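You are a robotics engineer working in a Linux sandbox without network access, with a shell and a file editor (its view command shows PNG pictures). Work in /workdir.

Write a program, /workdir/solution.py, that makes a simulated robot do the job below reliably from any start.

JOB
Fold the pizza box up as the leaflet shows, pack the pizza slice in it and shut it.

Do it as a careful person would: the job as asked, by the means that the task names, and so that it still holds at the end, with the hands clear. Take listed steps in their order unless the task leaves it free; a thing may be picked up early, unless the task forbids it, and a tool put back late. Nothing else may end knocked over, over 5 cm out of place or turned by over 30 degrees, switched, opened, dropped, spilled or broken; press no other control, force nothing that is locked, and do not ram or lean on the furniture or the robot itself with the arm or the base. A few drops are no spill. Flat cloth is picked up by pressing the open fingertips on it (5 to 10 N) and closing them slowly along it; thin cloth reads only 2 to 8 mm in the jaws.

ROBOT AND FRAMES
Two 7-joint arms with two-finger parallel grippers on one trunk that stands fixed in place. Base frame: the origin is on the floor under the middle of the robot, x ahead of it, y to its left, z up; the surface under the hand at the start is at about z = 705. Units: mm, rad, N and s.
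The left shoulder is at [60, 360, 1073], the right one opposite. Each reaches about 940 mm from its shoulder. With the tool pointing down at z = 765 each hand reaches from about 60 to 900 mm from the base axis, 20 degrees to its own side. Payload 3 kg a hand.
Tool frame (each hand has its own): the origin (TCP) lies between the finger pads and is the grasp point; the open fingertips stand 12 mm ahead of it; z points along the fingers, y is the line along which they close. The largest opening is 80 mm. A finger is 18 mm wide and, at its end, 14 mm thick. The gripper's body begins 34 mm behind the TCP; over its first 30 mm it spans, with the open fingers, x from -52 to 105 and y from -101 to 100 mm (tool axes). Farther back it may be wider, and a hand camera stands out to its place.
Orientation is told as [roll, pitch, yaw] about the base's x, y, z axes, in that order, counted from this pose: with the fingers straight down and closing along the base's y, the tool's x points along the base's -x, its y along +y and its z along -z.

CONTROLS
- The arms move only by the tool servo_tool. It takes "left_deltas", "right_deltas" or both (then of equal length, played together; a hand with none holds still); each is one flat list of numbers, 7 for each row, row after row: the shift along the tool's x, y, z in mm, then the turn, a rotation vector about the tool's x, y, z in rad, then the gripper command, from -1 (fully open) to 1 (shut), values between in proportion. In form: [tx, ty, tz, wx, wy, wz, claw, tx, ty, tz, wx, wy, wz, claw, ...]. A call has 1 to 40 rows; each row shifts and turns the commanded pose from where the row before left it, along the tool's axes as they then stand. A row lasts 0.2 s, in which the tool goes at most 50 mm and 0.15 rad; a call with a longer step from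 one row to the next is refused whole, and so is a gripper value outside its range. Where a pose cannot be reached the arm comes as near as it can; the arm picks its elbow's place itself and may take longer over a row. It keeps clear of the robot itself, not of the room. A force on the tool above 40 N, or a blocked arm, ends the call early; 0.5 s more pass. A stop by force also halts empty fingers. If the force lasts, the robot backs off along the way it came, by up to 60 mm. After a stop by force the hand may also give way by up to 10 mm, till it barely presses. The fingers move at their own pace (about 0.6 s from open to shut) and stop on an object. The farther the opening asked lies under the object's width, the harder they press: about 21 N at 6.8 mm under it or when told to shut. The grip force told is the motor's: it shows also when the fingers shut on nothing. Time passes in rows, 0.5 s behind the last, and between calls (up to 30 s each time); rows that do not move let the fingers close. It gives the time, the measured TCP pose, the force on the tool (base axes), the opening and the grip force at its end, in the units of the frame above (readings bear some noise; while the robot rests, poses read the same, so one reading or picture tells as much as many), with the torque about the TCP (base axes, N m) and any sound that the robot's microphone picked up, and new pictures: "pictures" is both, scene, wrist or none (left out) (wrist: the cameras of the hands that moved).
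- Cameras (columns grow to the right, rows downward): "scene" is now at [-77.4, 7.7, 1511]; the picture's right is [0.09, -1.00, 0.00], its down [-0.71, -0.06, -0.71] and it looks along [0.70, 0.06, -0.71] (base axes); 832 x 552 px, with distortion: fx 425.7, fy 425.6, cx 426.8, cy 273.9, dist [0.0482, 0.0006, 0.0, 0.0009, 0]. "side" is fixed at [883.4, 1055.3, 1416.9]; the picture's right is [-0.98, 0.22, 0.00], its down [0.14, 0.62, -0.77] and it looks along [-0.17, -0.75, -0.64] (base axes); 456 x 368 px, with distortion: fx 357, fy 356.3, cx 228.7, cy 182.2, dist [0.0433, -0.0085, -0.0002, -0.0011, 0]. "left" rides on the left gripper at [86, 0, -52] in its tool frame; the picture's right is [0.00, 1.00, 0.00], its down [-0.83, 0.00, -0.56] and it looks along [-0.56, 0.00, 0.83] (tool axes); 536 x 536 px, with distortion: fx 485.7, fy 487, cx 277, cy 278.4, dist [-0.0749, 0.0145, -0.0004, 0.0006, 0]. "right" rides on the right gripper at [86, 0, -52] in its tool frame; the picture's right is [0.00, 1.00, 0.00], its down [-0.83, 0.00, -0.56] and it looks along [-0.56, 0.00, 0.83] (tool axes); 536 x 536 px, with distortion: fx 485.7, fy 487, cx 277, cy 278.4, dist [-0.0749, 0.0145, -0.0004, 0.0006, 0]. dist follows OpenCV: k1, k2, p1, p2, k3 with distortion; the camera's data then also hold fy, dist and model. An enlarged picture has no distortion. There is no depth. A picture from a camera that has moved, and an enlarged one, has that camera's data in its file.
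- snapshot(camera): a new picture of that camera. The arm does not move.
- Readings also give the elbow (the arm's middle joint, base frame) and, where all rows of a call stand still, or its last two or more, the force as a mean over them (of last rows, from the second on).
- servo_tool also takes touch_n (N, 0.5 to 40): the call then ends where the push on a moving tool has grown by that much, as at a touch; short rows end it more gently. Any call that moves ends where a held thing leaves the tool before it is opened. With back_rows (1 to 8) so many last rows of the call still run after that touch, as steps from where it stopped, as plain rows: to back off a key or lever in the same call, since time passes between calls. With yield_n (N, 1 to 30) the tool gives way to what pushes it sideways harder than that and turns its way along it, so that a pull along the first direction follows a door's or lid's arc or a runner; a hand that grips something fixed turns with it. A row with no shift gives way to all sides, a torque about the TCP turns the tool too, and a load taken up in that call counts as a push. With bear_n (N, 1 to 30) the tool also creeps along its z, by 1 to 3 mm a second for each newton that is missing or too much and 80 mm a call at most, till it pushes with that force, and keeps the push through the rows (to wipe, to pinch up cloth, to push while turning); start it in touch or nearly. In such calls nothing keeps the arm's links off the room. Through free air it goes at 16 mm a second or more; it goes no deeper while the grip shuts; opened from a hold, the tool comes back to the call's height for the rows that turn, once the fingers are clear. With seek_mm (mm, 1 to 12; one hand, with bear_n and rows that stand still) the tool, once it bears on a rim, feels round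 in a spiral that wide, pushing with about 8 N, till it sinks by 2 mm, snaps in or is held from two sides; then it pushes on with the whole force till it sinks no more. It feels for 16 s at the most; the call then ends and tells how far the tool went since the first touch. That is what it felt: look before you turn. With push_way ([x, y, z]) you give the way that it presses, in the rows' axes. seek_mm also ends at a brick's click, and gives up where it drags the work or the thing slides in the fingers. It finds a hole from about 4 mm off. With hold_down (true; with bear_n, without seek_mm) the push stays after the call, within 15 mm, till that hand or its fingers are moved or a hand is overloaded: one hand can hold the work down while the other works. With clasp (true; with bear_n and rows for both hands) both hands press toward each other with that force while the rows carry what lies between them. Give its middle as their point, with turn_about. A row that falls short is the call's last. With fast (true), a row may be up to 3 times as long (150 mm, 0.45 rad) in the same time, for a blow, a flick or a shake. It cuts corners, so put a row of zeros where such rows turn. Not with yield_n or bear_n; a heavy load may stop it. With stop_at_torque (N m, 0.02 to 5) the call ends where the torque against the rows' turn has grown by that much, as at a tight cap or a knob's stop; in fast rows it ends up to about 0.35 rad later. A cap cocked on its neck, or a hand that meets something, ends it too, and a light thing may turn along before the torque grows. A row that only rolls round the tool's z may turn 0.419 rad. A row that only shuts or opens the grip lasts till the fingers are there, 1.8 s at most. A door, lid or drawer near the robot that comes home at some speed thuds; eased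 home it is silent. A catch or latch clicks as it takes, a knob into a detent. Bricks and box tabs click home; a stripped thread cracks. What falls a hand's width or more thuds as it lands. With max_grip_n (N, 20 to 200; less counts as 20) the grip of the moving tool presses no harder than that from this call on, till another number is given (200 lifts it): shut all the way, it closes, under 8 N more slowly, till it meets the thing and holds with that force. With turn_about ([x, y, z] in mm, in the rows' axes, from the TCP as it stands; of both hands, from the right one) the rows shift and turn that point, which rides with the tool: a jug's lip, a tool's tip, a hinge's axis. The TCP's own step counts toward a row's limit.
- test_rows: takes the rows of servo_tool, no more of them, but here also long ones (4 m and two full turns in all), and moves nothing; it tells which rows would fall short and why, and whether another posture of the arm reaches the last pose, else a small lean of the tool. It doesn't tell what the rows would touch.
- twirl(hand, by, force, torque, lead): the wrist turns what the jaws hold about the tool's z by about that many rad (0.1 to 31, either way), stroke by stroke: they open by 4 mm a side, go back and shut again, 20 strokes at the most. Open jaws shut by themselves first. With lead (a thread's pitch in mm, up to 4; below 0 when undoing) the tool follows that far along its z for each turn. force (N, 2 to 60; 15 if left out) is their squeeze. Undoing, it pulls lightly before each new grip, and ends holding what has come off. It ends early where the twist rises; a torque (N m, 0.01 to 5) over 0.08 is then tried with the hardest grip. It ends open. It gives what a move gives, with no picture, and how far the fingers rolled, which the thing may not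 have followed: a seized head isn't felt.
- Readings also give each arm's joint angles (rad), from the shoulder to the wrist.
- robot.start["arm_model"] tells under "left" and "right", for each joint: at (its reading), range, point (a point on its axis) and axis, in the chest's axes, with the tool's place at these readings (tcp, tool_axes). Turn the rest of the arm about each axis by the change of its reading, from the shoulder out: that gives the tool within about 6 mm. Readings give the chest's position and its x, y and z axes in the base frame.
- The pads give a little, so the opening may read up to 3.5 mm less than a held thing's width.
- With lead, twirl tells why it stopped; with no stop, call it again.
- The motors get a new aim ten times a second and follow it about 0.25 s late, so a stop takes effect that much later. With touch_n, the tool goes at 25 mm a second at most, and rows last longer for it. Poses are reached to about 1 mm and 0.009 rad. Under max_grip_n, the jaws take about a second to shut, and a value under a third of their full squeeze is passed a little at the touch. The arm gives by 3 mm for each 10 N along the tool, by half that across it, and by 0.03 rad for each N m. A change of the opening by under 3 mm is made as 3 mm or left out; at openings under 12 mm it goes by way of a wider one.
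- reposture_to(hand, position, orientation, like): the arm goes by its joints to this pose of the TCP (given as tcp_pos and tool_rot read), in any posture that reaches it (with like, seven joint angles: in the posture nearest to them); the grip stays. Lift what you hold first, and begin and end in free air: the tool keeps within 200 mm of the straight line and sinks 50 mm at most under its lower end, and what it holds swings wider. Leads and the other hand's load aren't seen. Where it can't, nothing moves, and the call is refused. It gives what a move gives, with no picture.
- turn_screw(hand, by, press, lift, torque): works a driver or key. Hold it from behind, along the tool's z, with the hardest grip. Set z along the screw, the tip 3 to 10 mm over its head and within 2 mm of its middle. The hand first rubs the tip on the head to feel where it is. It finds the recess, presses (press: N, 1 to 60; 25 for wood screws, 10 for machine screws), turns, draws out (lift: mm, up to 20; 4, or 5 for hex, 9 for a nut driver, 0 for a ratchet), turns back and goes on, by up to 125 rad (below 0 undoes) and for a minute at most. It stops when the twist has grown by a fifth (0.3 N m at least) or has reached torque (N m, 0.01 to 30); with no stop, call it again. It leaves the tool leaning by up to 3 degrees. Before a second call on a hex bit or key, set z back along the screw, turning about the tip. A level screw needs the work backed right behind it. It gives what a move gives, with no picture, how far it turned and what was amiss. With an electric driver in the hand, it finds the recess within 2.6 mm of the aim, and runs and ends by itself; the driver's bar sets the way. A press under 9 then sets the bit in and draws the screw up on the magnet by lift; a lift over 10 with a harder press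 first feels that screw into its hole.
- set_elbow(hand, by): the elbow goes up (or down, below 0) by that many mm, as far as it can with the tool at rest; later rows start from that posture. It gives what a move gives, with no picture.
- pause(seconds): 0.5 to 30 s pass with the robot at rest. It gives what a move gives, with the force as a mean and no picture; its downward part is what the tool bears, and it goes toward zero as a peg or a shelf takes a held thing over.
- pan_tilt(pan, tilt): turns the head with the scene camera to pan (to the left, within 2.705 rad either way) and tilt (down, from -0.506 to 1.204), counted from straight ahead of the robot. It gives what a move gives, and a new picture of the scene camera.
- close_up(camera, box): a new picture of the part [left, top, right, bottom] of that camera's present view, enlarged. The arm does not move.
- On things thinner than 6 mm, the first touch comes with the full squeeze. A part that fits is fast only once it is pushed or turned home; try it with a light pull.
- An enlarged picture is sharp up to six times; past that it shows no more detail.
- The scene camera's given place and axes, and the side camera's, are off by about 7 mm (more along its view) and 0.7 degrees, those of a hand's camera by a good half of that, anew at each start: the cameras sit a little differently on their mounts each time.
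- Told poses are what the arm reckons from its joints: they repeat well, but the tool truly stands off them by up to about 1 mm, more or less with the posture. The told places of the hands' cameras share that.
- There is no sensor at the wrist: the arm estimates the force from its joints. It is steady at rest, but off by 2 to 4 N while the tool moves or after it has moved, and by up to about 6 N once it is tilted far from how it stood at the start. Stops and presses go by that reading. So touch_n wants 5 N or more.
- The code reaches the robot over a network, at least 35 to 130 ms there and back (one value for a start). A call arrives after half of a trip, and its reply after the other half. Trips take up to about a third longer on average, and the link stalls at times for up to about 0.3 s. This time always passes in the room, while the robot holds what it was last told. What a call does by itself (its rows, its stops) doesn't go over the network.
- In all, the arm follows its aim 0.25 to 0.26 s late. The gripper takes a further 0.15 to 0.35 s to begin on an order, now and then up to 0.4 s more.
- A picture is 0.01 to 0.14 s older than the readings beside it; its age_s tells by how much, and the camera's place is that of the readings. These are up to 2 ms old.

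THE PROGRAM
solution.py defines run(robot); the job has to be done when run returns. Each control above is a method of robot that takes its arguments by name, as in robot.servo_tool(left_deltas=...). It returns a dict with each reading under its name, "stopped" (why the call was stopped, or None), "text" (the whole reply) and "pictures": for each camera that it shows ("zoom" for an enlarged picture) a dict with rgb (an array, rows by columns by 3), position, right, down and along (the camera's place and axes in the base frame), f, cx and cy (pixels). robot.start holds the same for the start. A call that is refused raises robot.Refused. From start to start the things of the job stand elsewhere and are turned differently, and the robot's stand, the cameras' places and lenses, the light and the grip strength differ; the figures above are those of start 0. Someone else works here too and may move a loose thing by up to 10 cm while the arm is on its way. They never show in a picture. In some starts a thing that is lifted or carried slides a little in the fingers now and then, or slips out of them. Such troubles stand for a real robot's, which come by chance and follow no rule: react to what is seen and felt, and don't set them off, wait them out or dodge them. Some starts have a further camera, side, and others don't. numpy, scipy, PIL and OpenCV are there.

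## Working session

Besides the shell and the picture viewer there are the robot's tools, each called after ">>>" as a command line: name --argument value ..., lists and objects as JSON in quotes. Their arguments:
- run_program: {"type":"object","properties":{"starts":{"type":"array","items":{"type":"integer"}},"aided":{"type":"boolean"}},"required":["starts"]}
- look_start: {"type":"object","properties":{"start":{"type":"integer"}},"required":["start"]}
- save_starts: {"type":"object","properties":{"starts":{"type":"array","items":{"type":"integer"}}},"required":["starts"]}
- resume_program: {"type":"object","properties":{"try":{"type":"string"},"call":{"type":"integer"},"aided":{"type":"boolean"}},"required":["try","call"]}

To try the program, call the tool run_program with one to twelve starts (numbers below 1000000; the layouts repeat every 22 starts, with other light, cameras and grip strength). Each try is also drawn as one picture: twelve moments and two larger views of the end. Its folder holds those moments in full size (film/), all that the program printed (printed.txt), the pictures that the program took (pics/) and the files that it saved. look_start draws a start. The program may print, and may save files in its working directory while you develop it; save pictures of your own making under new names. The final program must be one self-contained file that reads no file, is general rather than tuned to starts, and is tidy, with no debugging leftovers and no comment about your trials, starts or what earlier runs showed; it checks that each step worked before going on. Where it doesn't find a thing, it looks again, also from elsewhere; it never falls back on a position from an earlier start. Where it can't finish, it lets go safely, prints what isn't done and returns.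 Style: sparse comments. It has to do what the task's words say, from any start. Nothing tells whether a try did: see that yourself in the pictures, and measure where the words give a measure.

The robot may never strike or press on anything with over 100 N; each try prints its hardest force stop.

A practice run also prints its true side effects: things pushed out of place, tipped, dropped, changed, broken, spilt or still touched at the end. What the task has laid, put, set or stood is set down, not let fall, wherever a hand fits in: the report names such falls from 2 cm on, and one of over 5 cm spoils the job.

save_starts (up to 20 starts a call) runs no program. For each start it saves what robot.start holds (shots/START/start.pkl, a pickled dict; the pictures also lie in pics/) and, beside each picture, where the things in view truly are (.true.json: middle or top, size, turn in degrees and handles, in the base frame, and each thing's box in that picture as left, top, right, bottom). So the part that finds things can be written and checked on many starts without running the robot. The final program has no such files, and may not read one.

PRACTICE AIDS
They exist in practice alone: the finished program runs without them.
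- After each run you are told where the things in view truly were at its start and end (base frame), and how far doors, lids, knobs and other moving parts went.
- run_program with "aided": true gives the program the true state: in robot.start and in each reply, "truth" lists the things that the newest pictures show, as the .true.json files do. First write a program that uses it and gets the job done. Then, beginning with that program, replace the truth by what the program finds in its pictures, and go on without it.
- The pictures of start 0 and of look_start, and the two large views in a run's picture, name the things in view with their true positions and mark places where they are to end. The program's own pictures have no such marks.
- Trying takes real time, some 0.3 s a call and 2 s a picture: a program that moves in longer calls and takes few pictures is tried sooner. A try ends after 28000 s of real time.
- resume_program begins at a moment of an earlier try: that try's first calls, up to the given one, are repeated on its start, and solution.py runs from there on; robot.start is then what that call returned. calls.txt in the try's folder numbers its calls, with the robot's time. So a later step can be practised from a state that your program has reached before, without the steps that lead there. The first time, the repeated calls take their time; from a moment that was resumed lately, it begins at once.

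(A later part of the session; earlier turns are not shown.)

>>> run_program --starts '[201,207,209,210,212,213,214,215,216,217,218,219]' --aided true

```text
start 201: the program ran to its end; ended at 866 s after 361 calls; force stops 0; side effects: none; picture: runs/069_start201/film.png
truly, at the start (base frame, mm): pizza box middle [635.0, 185.0, 706.0], turned -18.0 degrees; pizza slice middle [632.0, -128.0, 726.0], turned -89.0 degrees; pizza box inside top [636.0, 186.0, 708.0], turned -18.0 degrees; pizza box left side middle [534.0, 217.0, 706.0], turned to -0.0 degrees (shut 90.0, open 0.0); pizza box left back ear middle [565.0, 312.0, 706.0], turned to 0.0 degrees (shut 90.0, open 0.0); pizza box left front ear middle [504.0, 121.0, 706.0], turned to -0.0 degrees (shut 90.0, open 0.0); pizza box back wall middle [667.0, 283.0, 706.0], turned to -0.0 degrees (shut 90.0, open 0.0); pizza plate middle [637.0, -128.0, 714.0], turned -89.0 degrees; pizza box front wall middle [604.0, 86.0, 706.0], turned to -0.0 degrees (shut 90.0, open 0.0); pizza box left lid wing middle [608.0, 409.0, 706.0], turned to 0.0 degrees (shut 90.0, open 0.0); pizza box wall top middle [594.0, 54.0, 706.0], turned to -0.0 degrees (shut 90.0, open 0.0); pizza box inner wall middle [584.0, 23.0, 706.0], turned to -0.0 degrees (shut 90.0, open 0.0); pizza box lid middle [697.0, 377.0, 706.0], turned to 0.0 degrees (shut 90.0, open 0.0); pizza box right side middle [736.0, 152.0, 706.0], turned to -0.0 degrees (shut 90.0, open 0.0); coffee mill crank middle [790.0, -487.0, 903.0], turned to 0.0 degrees (shut 0.0, open 360.0); pizza box right back ear middle [767.0, 248.0, 706.0], turned to 0.0 degrees (shut 90.0, open 0.0)
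truly, at the end (base frame, mm): pizza box middle [577.0, 98.0, 706.0], turned 6.0 degrees; pizza slice middle [577.0, 101.0, 724.0], turned -85.0 degrees; pizza box inside top [577.0, 100.0, 708.0], turned 6.0 degrees; pizza box wall top middle [584.0, 27.0, 766.0], turned to 85.6 degrees (shut 90.0, open 0.0); pizza box front wall middle [585.0, 24.0, 736.0], turned to 89.5 degrees (shut 90.0, open 0.0); pizza box inner wall middle [584.0, 31.0, 737.0], turned to 93.7 degrees (shut 90.0, open 0.0); pizza plate middle [637.0, -128.0, 714.0], turned -89.0 degrees; pizza box lid flap middle [584.0, 36.0, 737.0], turned to 86.1 degrees (shut 90.0, open 0.0); pizza box left front ear middle [537.0, 23.0, 736.0], turned to 89.6 degrees (shut 90.0, open 0.0); pizza box right front ear middle [631.0, 32.0, 736.0], turned to 89.6 degrees (shut 90.0, open 0.0); pizza box back wall middle [570.0, 173.0, 736.0], turned to 88.0 degrees (shut 90.0, open 0.0); pizza box left back ear middle [523.0, 164.0, 736.0], turned to 89.5 degrees (shut 90.0, open 0.0); pizza box right back ear middle [617.0, 173.0, 736.0], turned to 89.5 degrees (shut 90.0, open 0.0); pizza box lid middle [577.0, 105.0, 763.0], turned to 93.7 degrees (shut 90.0, open 0.0); pizza box right lid wing middle [647.0, 109.0, 741.0], turned to 94.6 degrees (shut 90.0, open 0.0); pizza box left lid wing middle [506.0, 95.0, 741.0], turned to 92.2 degrees (shut 90.0, open 0.0)
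truly, parts that move: pizza box left side turns from 90 (shut) to 0 (open) degrees: -0 at the start, -0.6 to 148.4 on the way, 89.6 at the end; pizza box left back ear turns from 90 (shut) to 0 (open) degrees: 0 at the start, -27.8 to 147.7 on the way, 89.5 at the end; pizza box left front ear turns from 90 (shut) to 0 (open) degrees: -0 at the start, -27.8 to 146 on the way, 89.6 at the end; pizza box back wall turns from 90 (shut) to 0 (open) degrees: -0 at the start, -2.6 to 90.4 on the way, 88 at the end; pizza box front wall turns from 90 (shut) to 0 (open) degrees: -0 at the start, -1.8 to 90.5 on the way, 89.5 at the end; pizza box left lid wing turns from 90 (shut) to 0 (open) degrees: 0 at the start, 0 to 158.5 on the way, 92.2 at the end; pizza box wall top turns from 90 (shut) to 0 (open) degrees: -0 at the start, -0.2 to 88.6 on the way, 85.6 at the end; pizza box inner wall turns from 90 (shut) to 0 (open) degrees: -0 at the start, -0 to 123.8 on the way, 93.7 at the end
[0] edge 431 plate [ 638. -130.] [637.0, -128.0, 714.0] [1] cal -0.8,1.3,0.3 at [541. 202.  -3.] W(-0.8,1.3,0.3) [2] near=34/36 (-1.5,1.6,0.7 q1.0)  (-1.1,1.0,0.2 q1.0) [3] far=34/36 (-0.8,1.1,-0.0 q1.0)  (-1.1,1.5,0.3 q0.9) [4] [5] [6] [7] [8]  (-1.9,0.4,0.4 q1.0) top=34/35 (-1.6,-0.5,0.1 q1.0)  (-1.6,-2.4,-0.0 q0.9) [9] [10]  (-0.2,1.2,0.4 q1.0) W(-0.3,1.1,0.5)  (-0.1,0.8,0.3 q1.0)  (0.9,3.5,0.3 q1.0) W(0.3,2.8,0.3) [11] near_wing=34/34 (0.5,3.7,0.3 q1.0) near_wing=96/94 (0.2,3.5,0.3 q0.9) [12] far_wing=34/35 (0.9,3.4,0.4 q0.9) far_wing=96/95 (0.4,2.9,0.2 q0.9) [13] flap=34/36 (-2.2,3.1,-0.1 q1.0) flap=69/66 (-1.2,3.6,0.2 q1.0) [14]  (-1.3,0.1,-0.1 q1.0) W(-0.2,1.0,0.4) back=17/18 (-1.2,1.5,0.6 q0.8) back=34/33 (-0.6,1.7,0.4 q0.8) [15]  (-1.3,-1.0,-0.1 q1.0) W(0.5,0.9,0.2)  (-1.2,-1.0,-0.1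 q1.0) [16] W(0.5,1.0,-0.0) lid=88/94 (0.3,2.9,0.4 q0.8) The box is folded, packed and shut.

start 207: the program ran to its end; ended at 853 s after 364 calls; force stops 0; side effects: none; picture: runs/069_start207/film.png
truly, at the start (base frame, mm): pizza box middle [669.0, 197.0, 706.0], turned -13.0 degrees; pizza slice middle [666.0, -186.0, 726.0], turned -92.0 degrees; pizza box inside top [670.0, 199.0, 708.0], turned -13.0 degrees; pizza plate middle [670.0, -186.0, 714.0], turned -92.0 degrees; pizza box left back ear middle [588.0, 319.0, 706.0], turned to 0.0 degrees (shut 90.0, open 0.0); pizza box left side middle [566.0, 221.0, 706.0], turned to -0.0 degrees (shut 90.0, open 0.0); pizza box inner wall middle [632.0, 32.0, 706.0], turned to -0.0 degrees (shut 90.0, open 0.0); pizza box back wall middle [692.0, 299.0, 706.0], turned to -0.0 degrees (shut 90.0, open 0.0); pizza box left lid wing middle [623.0, 419.0, 706.0], turned to 0.0 degrees (shut 90.0, open 0.0); pizza box wall top middle [639.0, 64.0, 706.0], turned to -0.0 degrees (shut 90.0, open 0.0); pizza box left front ear middle [544.0, 123.0, 706.0], turned to -0.0 degrees (shut 90.0, open 0.0); pizza box lid middle [714.0, 395.0, 706.0], turned to 0.0 degrees (shut 90.0, open 0.0); pizza box front wall middle [646.0, 96.0, 706.0], turned to -0.0 degrees (shut 90.0, open 0.0); pizza box right front ear middle [750.0, 76.0, 706.0], turned to -0.0 degrees (shut 90.0, open 0.0); pizza box right back ear middle [795.0, 271.0, 706.0], turned to 0.0 degrees (shut 90.0, open 0.0); pizza box right side middle [773.0, 174.0, 706.0], turned to -0.0 degrees (shut 90.0, open 0.0)
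truly, at the end (base frame, mm): pizza box middle [592.0, 83.0, 706.0], turned 6.0 degrees; pizza slice middle [591.0, 85.0, 724.0], turned -85.0 degrees; pizza box inside top [592.0, 84.0, 708.0], turned 6.0 degrees; pizza box wall top middle [599.0, 12.0, 765.0], turned to 91.1 degrees (shut 90.0, open 0.0); pizza box front wall middle [599.0, 9.0, 736.0], turned to 89.5 degrees (shut 90.0, open 0.0); pizza box inner wall middle [598.0, 16.0, 736.0], turned to 88.2 degrees (shut 90.0, open 0.0); pizza box left front ear middle [552.0, 7.0, 736.0], turned to 89.6 degrees (shut 90.0, open 0.0); pizza box lid flap middle [598.0, 20.0, 735.0], turned to 85.6 degrees (shut 90.0, open 0.0); pizza box right front ear middle [645.0, 16.0, 736.0], turned to 89.6 degrees (shut 90.0, open 0.0); pizza plate middle [670.0, -186.0, 714.0], turned -92.0 degrees; pizza box back wall middle [585.0, 157.0, 736.0], turned to 88.0 degrees (shut 90.0, open 0.0); pizza box left back ear middle [539.0, 149.0, 736.0], turned to 89.5 degrees (shut 90.0, open 0.0); pizza box right back ear middle [631.0, 158.0, 736.0], turned to 89.5 degrees (shut 90.0, open 0.0); pizza box lid middle [591.0, 90.0, 763.0], turned to 94.2 degrees (shut 90.0, open 0.0); pizza box left lid wing middle [521.0, 80.0, 740.0], turned to 92.5 degrees (shut 90.0, open 0.0); pizza box right lid wing middle [661.0, 94.0, 741.0], turned to 95.5 degrees (shut 90.0, open 0.0)
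truly, parts that move: pizza box left back ear turns from 90 (shut) to 0 (open) degrees: 0 at the start, -28 to 147.3 on the way, 89.5 at the end; pizza box left side turns from 90 (shut) to 0 (open) degrees: -0 at the start, -0.1 to 148.5 on the way, 90.7 at the end; pizza box inner wall turns from 90 (shut) to 0 (open) degrees: -0 at the start, -2.5 to 108.6 on the way, 88.2 at the end; pizza box back wall turns from 90 (shut) to 0 (open) degrees: -0 at the start, -0.4 to 90.4 on the way, 88 at the end; pizza box left lid wing turns from 90 (shut) to 0 (open) degrees: 0 at the start, 0 to 159.5 on the way, 92.5 at the end; pizza box wall top turns from 90 (shut) to 0 (open) degrees: -0 at the start, -0.2 to 122.2 on the way, 91.1 at the end; pizza box left front ear turns from 90 (shut) to 0 (open) degrees: -0 at the start, -27.8 to 145.5 on the way, 89.6 at the end; pizza box lid turns from 90 (shut) to 0 (open) degrees: 0 at the start, -0.9 to 94.2 on the way, 94.2 at the end
[0] edge 431 plate [ 670. -187.] [670.0, -186.0, 714.0] [1] cal -1.3,2.3,-0.3 at [544. 175.  -1.] W(-1.8,2.6,-0.3) [2] near=34/35 (-2.6,2.6,0.0 q1.0)  (-1.6,2.7,-0.4 q1.0) [3] far=34/34 (-1.7,2.4,-0.3 q1.0)  (-1.8,2.7,-0.3 q0.9) [4] [5] [6] [7] [8]  (-2.0,-0.2,-0.1 q1.0) top=34/33 (-2.6,-0.9,-0.3 q1.0)  (-2.3,-1.7,-0.3 q0.9) [9] [10]  (-1.4,2.1,-0.2 q1.0) W(-1.3,2.2,-0.2)  (-1.4,1.8,-0.4 q1.0)  (-1.9,4.6,-0.3 q1.0) W(-2.1,4.1,-0.4) [11] near_wing=34/34 (-2.1,4.1,-0.4 q1.0) near_wing=96/95 (-2.0,4.2,-0.4 q0.9) [12] far_wing=34/34 (-1.6,4.6,-0.2 q1.0) far_wing=96/96 (-1.8,4.3,-0.2 q0.9) [13] flap=34/36 (-4.9,2.8,-0.8 q1.0) flap=69/67 (-3.5,4.0,-0.3 q1.0) [14]  (-2.8,-0.4,-0.3 q1.0) W(-1.7,2.7,-0.2) back=17/16 (-3.4,3.0,-0.5 q0.9) back=34/33 (-3.0,2.0,-0.3 q0.9) [15]  (-2.6,-0.8,-0.3 q1.0) W(-2.1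,0.5,-1.0)  (-2.9,-1.0,-0.3 q1.0) [16] W(-0.5,3.0,0.4) lid=92/94 (-1.9,3.6,-0.3 q1.0) The box is folded, packed and shut.

start 209: the program ran to its end; ended at 886 s after 405 calls; force stops 0; side effects: none; picture: runs/069_start209/film.png
truly, at the start (base frame, mm): pizza box middle [656.0, 188.0, 706.0], turned -5.0 degrees; pizza slice middle [664.0, -178.0, 726.0], turned -74.0 degrees; pizza box inside top [656.0, 189.0, 708.0], turned -5.0 degrees; pizza plate middle [669.0, -177.0, 714.0], turned -74.0 degrees; pizza box inner wall middle [641.0, 19.0, 706.0], turned to -0.0 degrees (shut 90.0, open 0.0); pizza box left back ear middle [559.0, 297.0, 706.0], turned to 0.0 degrees (shut 90.0, open 0.0); pizza box back wall middle [665.0, 291.0, 706.0], turned to -0.0 degrees (shut 90.0, open 0.0); pizza box wall top middle [644.0, 52.0, 706.0], turned to -0.0 degrees (shut 90.0, open 0.0); pizza box left side middle [550.0, 197.0, 706.0], turned to -0.0 degrees (shut 90.0, open 0.0); pizza box left lid wing middle [580.0, 401.0, 706.0], turned to 0.0 degrees (shut 90.0, open 0.0); pizza box lid middle [674.0, 389.0, 706.0], turned to 0.0 degrees (shut 90.0, open 0.0); pizza box left front ear middle [541.0, 97.0, 706.0], turned to -0.0 degrees (shut 90.0, open 0.0); pizza box front wall middle [647.0, 84.0, 706.0], turned to -0.0 degrees (shut 90.0, open 0.0); pizza box right back ear middle [770.0, 278.0, 706.0], turned to 0.0 degrees (shut 90.0, open 0.0); pizza box right side middle [762.0, 178.0, 706.0], turned to -0.0 degrees (shut 90.0, open 0.0); pizza box right lid wing middle [768.0, 384.0, 706.0], turned to 0.0 degrees (shut 90.0, open 0.0)
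truly, at the end (base frame, mm): pizza box middle [587.0, 79.0, 706.0], turned 6.0 degrees; pizza box inside top [587.0, 81.0, 708.0], turned 6.0 degrees; pizza box wall top middle [595.0, 8.0, 766.0], turned to 86.8 degrees (shut 90.0, open 0.0); pizza box front wall middle [595.0, 5.0, 736.0], turned to 89.5 degrees (shut 90.0, open 0.0); pizza box inner wall middle [595.0, 12.0, 737.0], turned to 92.5 degrees (shut 90.0, open 0.0); pizza box lid flap middle [594.0, 17.0, 736.0], turned to 86.1 degrees (shut 90.0, open 0.0); pizza box left front ear middle [548.0, 3.0, 736.0], turned to 89.6 degrees (shut 90.0, open 0.0); pizza box right front ear middle [642.0, 14.0, 736.0], turned to 89.6 degrees (shut 90.0, open 0.0); pizza plate middle [669.0, -177.0, 714.0], turned -74.0 degrees; pizza box back wall middle [579.0, 154.0, 736.0], turned to 88.0 degrees (shut 90.0, open 0.0); pizza box left back ear middle [532.0, 144.0, 736.0], turned to 89.5 degrees (shut 90.0, open 0.0); pizza box right back ear middle [626.0, 155.0, 736.0], turned to 89.5 degrees (shut 90.0, open 0.0); pizza box lid middle [586.0, 86.0, 763.0], turned to 93.8 degrees (shut 90.0, open 0.0); pizza box left lid wing middle [516.0, 76.0, 741.0], turned to 92.3 degrees (shut 90.0, open 0.0); pizza box right lid wing middle [656.0, 91.0, 741.0], turned to 95.2 degrees (shut 90.0, open 0.0); pizza box left side middle [511.0, 71.0, 736.0], turned to 89.6 degrees (shut 90.0, open 0.0)
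truly, parts that move: pizza box inner wall turns from 90 (shut) to 0 (open) degrees: -0 at the start, -0 to 126.1 on the way, 92.5 at the end; pizza box left back ear turns from 90 (shut) to 0 (open) degrees: 0 at the start, -28 to 147.1 on the way, 89.5 at the end; pizza box back wall turns from 90 (shut) to 0 (open) degrees: -0 at the start, -3.2 to 90.4 on the way, 88 at the end; pizza box wall top turns from 90 (shut) to 0 (open) degrees: -0 at the start, -0.2 to 89.2 on the way, 86.8 at the end; pizza box left side turns from 90 (shut) to 0 (open) degrees: -0 at the start, -0.1 to 148.5 on the way, 89.6 at the end; pizza box left lid wing turns from 90 (shut) to 0 (open) degrees: 0 at the start, 0 to 157.8 on the way, 92.3 at the end; pizza box lid turns from 90 (shut) to 0 (open) degrees: 0 at the start, -0.5 to 93.8 on the way, 93.8 at the end; pizza box left front ear turns from 90 (shut) to 0 (open) degrees: -0 at the start, -27.8 to 145.7 on the way, 89.6 at the end
[0] edge 430 plate [ 665. -178.] [669.0, -177.0, 714.0] [1] cal -1.3,0.5,0.3 at [550. 182.   1.] W(-0.9,0.8,0.3) [2] near=34/36 (-1.7,0.8,0.8 q1.0)  (-1.0,1.4,0.3 q1.0) [3] far=34/36 (-1.3,0.8,0.3 q1.0)  (-1.3,1.3,0.5 q0.9) [4] [5] [6] [7] [8]  (-2.3,-0.2,0.6 q1.0) top=34/35 (-2.6,-0.3,0.3 q1.0)  (-2.8,0.3,0.3 q0.9) [9] [10]  (-0.6,0.8,0.6 q1.0) W(-0.5,1.1,0.6)  (-0.6,1.1,0.6 q1.0)  (1.0,3.2,0.6 q1.0) W(1.1,2.8,0.5) [11] near_wing=34/35 (0.5,2.9,0.3 q1.0) near_wing=96/94 (0.6,2.9,0.3 q0.9) [12] far_wing=34/34 (0.3,2.6,0.4 q1.0) far_wing=96/96 (0.1,3.3,0.5 q0.9) [13] flap=34/38 (-2.0,1.7,0.2 q1.0) flap=69/67 (-0.6,3.0,0.6 q1.0) [14]  (-1.3,-0.6,0.4 q1.0) W(-0.8,1.1,0.6) back=17/18 (-2.4,1.2,0.4 q0.8) back=34/34 (-1.7,1.3,0.5 q0.8) [15]  (-1.4,-0.8,0.4 q1.0) W(-0.1,0.9,0.9)  (-2.0,-0.7,0.4 q1.0) [16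] W(-0.3,1.8,0.7) lid=92/94 (-0.3,3.4,0.8 q0.9) The box is folded, packed and shut.

start 210: the program ran to its end; ended at 1088 s after 512 calls; force stops 0; side effects: none; picture: runs/069_start210/film.png
truly, at the start (base frame, mm): pizza box middle [601.0, 223.0, 706.0], turned 26.0 degrees; pizza slice middle [560.0, -74.0, 726.0], turned -89.0 degrees; pizza box inside top [601.0, 225.0, 708.0], turned 26.0 degrees; pizza plate middle [565.0, -74.0, 714.0], turned -89.0 degrees; pizza box left lid wing middle [428.0, 368.0, 706.0], turned to 0.0 degrees (shut 90.0, open 0.0); pizza box left back ear middle [463.0, 268.0, 706.0], turned to 0.0 degrees (shut 90.0, open 0.0); pizza box left front ear middle [549.0, 87.0, 706.0], turned to -0.0 degrees (shut 90.0, open 0.0); pizza box lid middle [514.0, 406.0, 706.0], turned to 0.0 degrees (shut 90.0, open 0.0); pizza box back wall middle [557.0, 317.0, 706.0], turned to -0.0 degrees (shut 90.0, open 0.0); pizza box left side middle [506.0, 177.0, 706.0], turned to -0.0 degrees (shut 90.0, open 0.0); pizza box lid flap middle [474.0, 490.0, 706.0], turned to 0.0 degrees (shut 90.0, open 0.0); pizza box right lid wing middle [598.0, 449.0, 706.0], turned to 0.0 degrees (shut 90.0, open 0.0); pizza box inner wall middle [675.0, 71.0, 706.0], turned to -0.0 degrees (shut 90.0, open 0.0); pizza box right back ear middle [654.0, 359.0, 706.0], turned to 0.0 degrees (shut 90.0, open 0.0); pizza box wall top middle [660.0, 100.0, 706.0], turned to -0.0 degrees (shut 90.0, open 0.0); pizza box front wall middle [646.0, 130.0, 706.0], turned to -0.0 degrees (shut 90.0, open 0.0)
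truly, at the end (base frame, mm): pizza box middle [564.0, 141.0, 706.0], turned 5.0 degrees; pizza slice middle [565.0, 144.0, 724.0], turned -85.0 degrees; pizza box inside top [564.0, 142.0, 708.0], turned 5.0 degrees; pizza box wall top middle [570.0, 70.0, 765.0], turned to 90.9 degrees (shut 90.0, open 0.0); pizza plate middle [565.0, -74.0, 714.0], turned -89.0 degrees; pizza box front wall middle [571.0, 67.0, 736.0], turned to 89.5 degrees (shut 90.0, open 0.0); pizza box inner wall middle [570.0, 74.0, 736.0], turned to 88.4 degrees (shut 90.0, open 0.0); pizza box left front ear middle [523.0, 66.0, 736.0], turned to 89.6 degrees (shut 90.0, open 0.0); pizza box lid flap middle [570.0, 78.0, 736.0], turned to 85.9 degrees (shut 90.0, open 0.0); pizza box right front ear middle [618.0, 74.0, 736.0], turned to 89.6 degrees (shut 90.0, open 0.0); pizza box back wall middle [558.0, 216.0, 736.0], turned to 88.0 degrees (shut 90.0, open 0.0); pizza box right back ear middle [605.0, 215.0, 736.0], turned to 89.5 degrees (shut 90.0, open 0.0); pizza box left back ear middle [511.0, 207.0, 736.0], turned to 89.5 degrees (shut 90.0, open 0.0); pizza box lid middle [564.0, 148.0, 763.0], turned to 93.9 degrees (shut 90.0, open 0.0); pizza box left lid wing middle [493.0, 139.0, 741.0], turned to 92.4 degrees (shut 90.0, open 0.0); pizza box right lid wing middle [633.0, 151.0, 741.0], turned to 95.7 degrees (shut 90.0, open 0.0)
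truly, parts that move: pizza box left lid wing turns from 90 (shut) to 0 (open) degrees: 0 at the start, 0 to 161 on the way, 92.4 at the end; pizza box left back ear turns from 90 (shut) to 0 (open) degrees: 0 at the start, -26.8 to 148.1 on the way, 89.5 at the end; pizza box left front ear turns from 90 (shut) to 0 (open) degrees: -0 at the start, -26.5 to 145.2 on the way, 89.6 at the end; pizza box lid turns from 90 (shut) to 0 (open) degrees: 0 at the start, -0.8 to 93.9 on the way, 93.9 at the end; pizza box back wall turns from 90 (shut) to 0 (open) degrees: -0 at the start, -2.8 to 90.4 on the way, 88 at the end; pizza box left side turns from 90 (shut) to 0 (open) degrees: -0 at the start, -0 to 147.6 on the way, 89.7 at the end; pizza box lid flap turns from 90 (shut) to 0 (open) degrees: 0 at the start, 0 to 116.1 on the way, 85.9 at the end; pizza box right lid wing turns from 90 (shut) to 0 (open) degrees: 0 at the start, 0 to 161.7 on the way, 95.7 at the end
[0] edge 387 plate [564. -74.] [565.0, -74.0, 714.0] [1] cal -0.7,1.4,0.1 at [522. 246. -11.] W(-0.9,1.0,-0.2) [2] near=-0/0 (-0.9,1.3,-0.0 q1.0)   the panel has stayed at -0 degrees
near=-0/0 (-0.7,1.3,-0.1 q1.0) [2] near=-0/1 (-0.8,1.0,-0.2 q1.0)   the panel has stayed at -0 degrees
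near=2/1 (-0.9,1.2,-0.1 q1.0) [2] near=34/36 (-0.8,1.7,0.1 q1.0)  (-0.9,1.3,-0.0 q1.0) [3] far=34/34 (-0.3,1.4,-0.2 q1.0)  (-0.8,1.6,-0.1 q0.9) [4] [5] [6] [7] [8]  (-1.5,1.5,0.3 q1.0) top=34/31 (-2.4,-0.1,0.2 q1.0)  (-1.5,0.4,-0.3 q0.9) [9] [10]  (-0.4,0.7,-0.1 q1.0) W(-0.4,1.1,0.0)  (-0.4,0.9,0.1 q1.0)  (-0.4,3.4,0.0 q1.0) W(-0.3,2.7,-0.1) [11] near_wing=34/36 (-0.6,3.0,-0.1 q1.0) near_wing=96/96 (-0.0,3.3,-0.0 q0.9) [12] far_wing=34/36 (0.2,3.0,-0.0 q0.9) far_wing=96/96 (-0.1,3.0,0.0 q0.9) [13] flap=34/37 (-3.7,2.3,-0.5 q1.0) flap=69/67 (-3.4,4.0,-0.1 q1.0) [14]  (-0.9,0.5,0.0 q1.0) W(-0.2,3.2,-0.1) back=17/16 (-2.3,2.0,0.2 q0.9) back=36/34 (-2.3,2.1,0.1 q0.8) [15]  (-1.3,0.4,0.5 q1.0) W(-0.3,0.9,-0.2)  (-1.1,0.2,0.4 q1.0) [16] W(-0.3,1.8,-0.0) lid=92/94 (0.1,1.9,0.0 q1.0) The box is folded, packed and shut.

start 212: the program ran to its end; ended at 862 s after 368 calls; force stops 0; side effects: none; picture: runs/069_start212/film.png
truly, at the start (base frame, mm): pizza box middle [577.0, 104.0, 706.0], turned 28.0 degrees; pizza slice middle [599.0, -220.0, 726.0], turned -93.0 degrees; pizza box inside top [577.0, 105.0, 708.0], turned 28.0 degrees; pizza box lid middle [484.0, 283.0, 706.0], turned to 0.0 degrees (shut 90.0, open 0.0); pizza box right lid wing middle [565.0, 330.0, 706.0], turned to 0.0 degrees (shut 90.0, open 0.0); pizza box back wall middle [529.0, 196.0, 706.0], turned to -0.0 degrees (shut 90.0, open 0.0); pizza box right back ear middle [625.0, 242.0, 706.0], turned to 0.0 degrees (shut 90.0, open 0.0); pizza plate middle [604.0, -220.0, 714.0], turned -93.0 degrees; pizza box lid flap middle [440.0, 366.0, 706.0], turned to -0.0 degrees (shut 90.0, open 0.0); pizza box left lid wing middle [399.0, 242.0, 706.0], turned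 to 0.0 degrees (shut 90.0, open 0.0); pizza box left back ear middle [437.0, 143.0, 706.0], turned to 0.0 degrees (shut 90.0, open 0.0); pizza box right side middle [672.0, 153.0, 706.0], turned to -0.0 degrees (shut 90.0, open 0.0); pizza box left side middle [483.0, 55.0, 706.0], turned to -0.0 degrees (shut 90.0, open 0.0); pizza box left front ear middle [530.0, -34.0, 706.0], turned to -0.0 degrees (shut 90.0, open 0.0); pizza box inner wall middle [656.0, -46.0, 706.0], turned to -0.0 degrees (shut 90.0, open 0.0); pizza box wall top middle [641.0, -17.0, 706.0], turned to -0.0 degrees (shut 90.0, open 0.0)
truly, at the end (base frame, mm): pizza box middle [562.0, 72.0, 706.0], turned 6.0 degrees; pizza box inside top [562.0, 74.0, 708.0], turned 6.0 degrees; pizza box wall top middle [570.0, 2.0, 766.0], turned to 84.7 degrees (shut 90.0, open 0.0); pizza box front wall middle [570.0, -2.0, 736.0], turned to 89.5 degrees (shut 90.0, open 0.0); pizza box inner wall middle [569.0, 5.0, 737.0], turned to 94.6 degrees (shut 90.0, open 0.0); pizza box lid flap middle [569.0, 10.0, 738.0], turned to 86.6 degrees (shut 90.0, open 0.0); pizza box back wall middle [554.0, 147.0, 736.0], turned to 87.9 degrees (shut 90.0, open 0.0); pizza plate middle [604.0, -220.0, 714.0], turned -93.0 degrees; pizza box lid middle [561.0, 79.0, 764.0], turned to 93.2 degrees (shut 90.0, open 0.0); pizza box right lid wing middle [631.0, 84.0, 742.0], turned to 94.7 degrees (shut 90.0, open 0.0); pizza box left lid wing middle [491.0, 69.0, 742.0], turned to 92.7 degrees (shut 90.0, open 0.0); pizza box right side middle [638.0, 81.0, 736.0], turned to 89.6 degrees (shut 90.0, open 0.0); pizza box left side middle [486.0, 64.0, 736.0], turned to 89.6 degrees (shut 90.0, open 0.0)
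truly, parts that move: pizza box lid turns from 90 (shut) to 0 (open) degrees: 0 at the start, -0.7 to 93.2 on the way, 93.2 at the end; pizza box right lid wing turns from 90 (shut) to 0 (open) degrees: 0 at the start, 0 to 160 on the way, 94.7 at the end; pizza box back wall turns from 90 (shut) to 0 (open) degrees: -0 at the start, -13 to 90.4 on the way, 87.9 at the end; pizza box right back ear turns from 90 (shut) to 0 (open) degrees: 0 at the start, -27.8 to 147.2 on the way, 89.5 at the end; pizza box lid flap turns from 90 (shut) to 0 (open) degrees: -0 at the start, -0 to 116.9 on the way, 86.6 at the end; pizza box left lid wing turns from 90 (shut) to 0 (open) degrees: 0 at the start, 0 to 157.5 on the way, 92.7 at the end; pizza box left back ear turns from 90 (shut) to 0 (open) degrees: 0 at the start, -27.8 to 148.2 on the way, 89.5 at the end; pizza box right side turns from 90 (shut) to 0 (open) degrees: -0 at the start, -0 to 148.3 on the way, 89.6 at the end
[0] edge 375 plate [ 598. -221.] [604.0, -220.0, 714.0] [1] cal -0.7,0.1,0.1 at [515. 184.   1.] W(-0.3,-0.5,0.3) [2] near=34/35 (-0.6,-0.6,0.6 q1.0)  (-1.9,0.9,0.2 q1.0) [3] far=34/34 (-0.8,1.1,0.2 q0.9)  (-1.8,1.1,0.4 q0.9) [4] [5] [6] [7] [8]  (-2.1,-0.3,0.5 q1.0) top=34/34 (-2.0,-0.7,0.3 q1.0)  (-2.6,-0.2,0.3 q0.9) [9] [10]  (-0.7,1.0,0.5 q1.0) W(-0.1,1.1,0.6)  (0.5,0.2,0.5 q1.0)  (1.3,3.1,0.6 q1.0) W(1.0,2.0,0.6) [11] near_wing=34/35 (0.5,2.6,0.5 q1.0) near_wing=96/94 (1.1,2.7,0.5 q1.0) [12] far_wing=34/37 (1.6,2.8,0.5 q1.0) far_wing=96/95 (0.5,3.6,0.5 q0.9) [13] flap=34/35 (-2.2,1.5,-0.1 q1.0) flap=69/68 (-1.5,2.2,0.3 q1.0) [14]  (-0.3,-1.5,0.0 q1.0) W(0.4,-0.6,0.4) back=17/17 (-0.8,-0.6,0.1 q0.9) back=34/33 (-0.7,-1.1,0.5 q0.8) [15]  (-1.5,-0.3,0.7 q1.0) W(-0.2,-1.3,-0.1)  (-0.8,-2.1,0.5 q1.0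) [16] W(0.8,-2.2,1.0) lid=92/93 (0.9,-0.5,0.7 q1.0) The box is folded, packed and shut.

start 213: the program ran to its end; ended at 880 s after 363 calls; force stops 0; side effects: none; picture: runs/069_start213/film.png
truly, at the start (base frame, mm): pizza box middle [619.0, 116.0, 706.0], turned -6.0 degrees; pizza slice middle [610.0, -229.0, 726.0], turned -107.0 degrees; pizza box inside top [619.0, 118.0, 708.0], turned -6.0 degrees; pizza plate middle [614.0, -231.0, 714.0], turned -107.0 degrees; pizza box left back ear middle [524.0, 227.0, 706.0], turned to 0.0 degrees (shut 90.0, open 0.0); pizza box left side middle [513.0, 128.0, 706.0], turned to -0.0 degrees (shut 90.0, open 0.0); pizza box inner wall middle [600.0, -52.0, 706.0], turned to -0.0 degrees (shut 90.0, open 0.0); pizza box left lid wing middle [547.0, 331.0, 706.0], turned to 0.0 degrees (shut 90.0, open 0.0); pizza box back wall middle [630.0, 219.0, 706.0], turned to -0.0 degrees (shut 90.0, open 0.0); pizza box wall top middle [604.0, -20.0, 706.0], turned to -0.0 degrees (shut 90.0, open 0.0); pizza box lid middle [640.0, 317.0, 706.0], turned to 0.0 degrees (shut 90.0, open 0.0); pizza box left front ear middle [502.0, 28.0, 706.0], turned to -0.0 degrees (shut 90.0, open 0.0); pizza box front wall middle [607.0, 13.0, 706.0], turned to -0.0 degrees (shut 90.0, open 0.0); pizza box right back ear middle [735.0, 204.0, 706.0], turned to 0.0 degrees (shut 90.0, open 0.0); pizza box lid flap middle [651.0, 410.0, 706.0], turned to 0.0 degrees (shut 90.0, open 0.0); pizza box right side middle [724.0, 105.0, 706.0], turned to -0.0 degrees (shut 90.0, open 0.0)
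truly, at the end (base frame, mm): pizza box middle [569.0, 79.0, 706.0], turned 6.0 degrees; pizza slice middle [569.0, 81.0, 724.0], turned -84.0 degrees; pizza box inside top [569.0, 81.0, 708.0], turned 6.0 degrees; pizza box wall top middle [577.0, 9.0, 765.0], turned to 90.6 degrees (shut 90.0, open 0.0); pizza box front wall middle [577.0, 5.0, 736.0], turned to 89.5 degrees (shut 90.0, open 0.0); pizza box lid flap middle [576.0, 17.0, 739.0], turned to 87.0 degrees (shut 90.0, open 0.0); pizza box inner wall middle [577.0, 12.0, 736.0], turned to 88.7 degrees (shut 90.0, open 0.0); pizza box left front ear middle [530.0, 3.0, 736.0], turned to 89.6 degrees (shut 90.0, open 0.0); pizza box right front ear middle [624.0, 14.0, 736.0], turned to 89.6 degrees (shut 90.0, open 0.0); pizza box back wall middle [561.0, 154.0, 736.0], turned to 87.9 degrees (shut 90.0, open 0.0); pizza box lid middle [568.0, 86.0, 764.0], turned to 92.9 degrees (shut 90.0, open 0.0); pizza box left back ear middle [514.0, 144.0, 736.0], turned to 89.5 degrees (shut 90.0, open 0.0); pizza plate middle [614.0, -231.0, 714.0], turned -107.0 degrees; pizza box right back ear middle [608.0, 155.0, 736.0], turned to 89.5 degrees (shut 90.0, open 0.0); pizza box right lid wing middle [638.0, 91.0, 742.0], turned to 95.7 degrees (shut 90.0, open 0.0); pizza box left lid wing middle [498.0, 75.0, 742.0], turned to 92.2 degrees (shut 90.0, open 0.0)
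truly, parts that move: pizza box left back ear turns from 90 (shut) to 0 (open) degrees: 0 at the start, -30.3 to 147.5 on the way, 89.5 at the end; pizza box left side turns from 90 (shut) to 0 (open) degrees: -0 at the start, -0 to 149 on the way, 89.4 at the end; pizza box inner wall turns from 90 (shut) to 0 (open) degrees: -0 at the start, -2 to 105.5 on the way, 88.7 at the end; pizza box left lid wing turns from 90 (shut) to 0 (open) degrees: 0 at the start, 0 to 160.1 on the way, 92.2 at the end; pizza box back wall turns from 90 (shut) to 0 (open) degrees: -0 at the start, -4 to 90.4 on the way, 87.9 at the end; pizza box wall top turns from 90 (shut) to 0 (open) degrees: -0 at the start, -0.2 to 120.7 on the way, 90.6 at the end; pizza box lid turns from 90 (shut) to 0 (open) degrees: 0 at the start, -0.8 to 92.9 on the way, 92.9 at the end; pizza box left front ear turns from 90 (shut) to 0 (open) degrees: -0 at the start, -29.9 to 145.6 on the way, 89.6 at the end
[0] edge 382 plate [ 619. -235.] [614.0, -231.0, 714.0] [1] cal 0.5,1.0,0.3 at [523. 183.  -0.] W(-0.4,1.1,0.2) [2] near=34/35 (-0.3,1.6,0.5 q1.0)  (-0.5,1.2,0.2 q1.0) [3] far=34/34 (0.0,1.5,-0.2 q0.9)  (-0.5,0.9,0.1 q0.9) [4] [5] [6] [7] [8]  (-1.9,-1.1,0.5 q1.0) top=34/33 (-1.5,-2.0,0.3 q1.0)  (-1.7,-2.1,0.2 q0.9) [9] [10]  (0.1,1.3,0.3 q1.0) W(-0.1,1.2,0.3)  (-0.0,1.1,0.3 q1.0)  (0.5,2.9,0.3 q1.0) W(0.6,2.7,0.4) [11] near_wing=34/33 (0.1,2.8,0.2 q1.0) near_wing=96/95 (0.5,2.6,0.2 q1.0) [12] far_wing=34/35 (0.1,2.7,0.2 q1.0) far_wing=96/96 (0.2,2.5,0.2 q0.9) [13] flap=34/36 (-2.8,1.2,-0.5 q1.0) flap=67/66 (-1.3,2.0,0.1 q1.0) [14]  (-0.6,-1.9,-0.1 q1.0) W(-0.0,1.0,0.4) back=17/17 (-1.7,1.2,0.3 q0.9) back=34/34 (-1.2,1.0,0.3 q0.8) [15]  (-1.1,-2.4,0.2 q1.0) W(-0.1,0.1,0.4)  (-1.1,-2.7,0.3 q1.0) [16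] W(0.2,2.2,1.3) lid=88/93 (0.2,3.1,0.7 q0.8) The box is folded, packed and shut.

start 214: the program ran to its end; ended at 954 s after 428 calls; force stops 0; side effects: none; picture: runs/069_start214/film.png
truly, at the start (base frame, mm): pizza box middle [679.0, 191.0, 706.0], turned -6.0 degrees; pizza slice middle [651.0, -137.0, 726.0], turned -85.0 degrees; pizza box inside top [679.0, 193.0, 708.0], turned -6.0 degrees; pizza plate middle [656.0, -136.0, 714.0], turned -85.0 degrees; pizza box left lid wing middle [607.0, 406.0, 706.0], turned to 0.0 degrees (shut 90.0, open 0.0); pizza box left back ear middle [584.0, 302.0, 706.0], turned to 0.0 degrees (shut 90.0, open 0.0); pizza box inner wall middle [660.0, 23.0, 706.0], turned to -0.0 degrees (shut 90.0, open 0.0); pizza box lid middle [701.0, 392.0, 706.0], turned to 0.0 degrees (shut 90.0, open 0.0); pizza box wall top middle [664.0, 55.0, 706.0], turned to -0.0 degrees (shut 90.0, open 0.0); pizza box back wall middle [690.0, 294.0, 706.0], turned to -0.0 degrees (shut 90.0, open 0.0); pizza box left side middle [573.0, 202.0, 706.0], turned to -0.0 degrees (shut 90.0, open 0.0); pizza box lid flap middle [711.0, 485.0, 706.0], turned to 0.0 degrees (shut 90.0, open 0.0); pizza box front wall middle [667.0, 88.0, 706.0], turned to -0.0 degrees (shut 90.0, open 0.0); coffee mill middle [790.0, -420.0, 788.0], turned -90.0 degrees; coffee mill drawer middle [768.0, -420.0, 737.0], slid to 0.0 (shut 0.0, open 75.0); pizza box left front ear middle [563.0, 103.0, 706.0], turned to -0.0 degrees (shut 90.0, open 0.0)
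truly, at the end (base frame, mm): pizza box middle [585.0, 93.0, 706.0], turned 6.0 degrees; pizza box inside top [585.0, 95.0, 708.0], turned 6.0 degrees; pizza box wall top middle [592.0, 22.0, 766.0], turned to 84.5 degrees (shut 90.0, open 0.0); pizza box front wall middle [592.0, 19.0, 736.0], turned to 89.6 degrees (shut 90.0, open 0.0); pizza box inner wall middle [592.0, 26.0, 737.0], turned to 94.8 degrees (shut 90.0, open 0.0); pizza box lid flap middle [591.0, 31.0, 736.0], turned to 85.8 degrees (shut 90.0, open 0.0); pizza plate middle [656.0, -136.0, 714.0], turned -85.0 degrees; pizza box back wall middle [577.0, 168.0, 736.0], turned to 88.0 degrees (shut 90.0, open 0.0); pizza box left back ear middle [531.0, 159.0, 736.0], turned to 89.5 degrees (shut 90.0, open 0.0); pizza box lid middle [584.0, 100.0, 763.0], turned to 94.1 degrees (shut 90.0, open 0.0); pizza box right lid wing middle [654.0, 105.0, 741.0], turned to 95.4 degrees (shut 90.0, open 0.0); pizza box left lid wing middle [514.0, 90.0, 741.0], turned to 92.3 degrees (shut 90.0, open 0.0); pizza box left side middle [508.0, 85.0, 736.0], turned to 89.7 degrees (shut 90.0, open 0.0); pizza box right side middle [661.0, 101.0, 736.0], turned to 89.7 degrees (shut 90.0, open 0.0); coffee mill middle [790.0, -420.0, 788.0], turned -90.0 degrees; coffee mill drawer middle [768.0, -420.0, 737.0], slid to 0.0 (shut 0.0, open 75.0)
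truly, parts that move: pizza box left lid wing turns from 90 (shut) to 0 (open) degrees: 0 at the start, 0 to 159.8 on the way, 92.3 at the end; pizza box left back ear turns from 90 (shut) to 0 (open) degrees: 0 at the start, -27.8 to 147.7 on the way, 89.5 at the end; pizza box inner wall turns from 90 (shut) to 0 (open) degrees: -0 at the start, -0 to 142.7 on the way, 94.8 at the end; pizza box lid turns from 90 (shut) to 0 (open) degrees: 0 at the start, 0 to 94.1 on the way, 94.1 at the end; pizza box wall top turns from 90 (shut) to 0 (open) degrees: -0 at the start, -0.2 to 88.1 on the way, 84.5 at the end; pizza box back wall turns from 90 (shut) to 0 (open) degrees: -0 at the start, -20.1 to 90.4 on the way, 88 at the end; pizza box left side turns from 90 (shut) to 0 (open) degrees: -0 at the start, -0.1 to 148.4 on the way, 89.7 at the end; pizza box lid flap turns from 90 (shut) to 0 (open) degrees: 0 at the start, 0 to 117.1 on the way, 85.8 at the end
[0] edge 434 plate [ 652. -138.] [656.0, -136.0, 714.0] [1] cal 0.3,2.3,0.4 at [542. 198.  -2.] W(-0.1,2.2,0.4) [2] near=34/35 (-0.9,2.6,0.7 q1.0)  (-0.3,2.9,0.4 q0.9) [3] far=34/35 (-0.3,3.2,0.5 q1.0)  (-0.6,3.3,0.5 q0.9) [4] [5] [6] [7] [8]  (-0.8,0.2,0.7 q1.0) top=34/34 (-1.3,-0.8,0.5 q1.0)  (-1.8,-0.1,0.4 q0.9) [9] [10]  (-0.5,1.6,0.6 q1.0) W(-0.3,1.5,0.6)  (0.6,1.4,0.2 q1.0)  (1.5,3.7,0.2 q1.0) W(1.5,3.7,0.6) [11] near_wing=34/34 (1.3,4.6,0.4 q1.0) near_wing=96/95 (1.2,4.2,0.5 q0.9) [12] far_wing=34/34 (2.4,5.5,0.6 q1.0) far_wing=96/96 (1.4,4.4,0.4 q0.9) [13] flap=34/39 (-1.5,1.4,0.1 q1.0) flap=69/68 (-0.6,3.8,0.4 q1.0) [14]  (-0.0,-3.4,0.5 q1.0) W(0.6,-1.6,0.6) back=17/18 (-1.6,2.0,0.4 q0.9) back=36/35 (-0.9,1.9,0.6 q0.9) [15]  (-0.7,-1.2,0.4 q1.0) W(0.4,2.8,0.4)  (-1.2,-1.4,0.6 q1.0) [16] W(0.7,1.4,0.1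) lid=88/94 (0.6,3.4,0.6 q0.8) The box is folded, packed and shut.

start 215: the program ran to its end; ended at 842 s after 351 calls; force stops 0; side effects: none; picture: runs/069_start215/film.png
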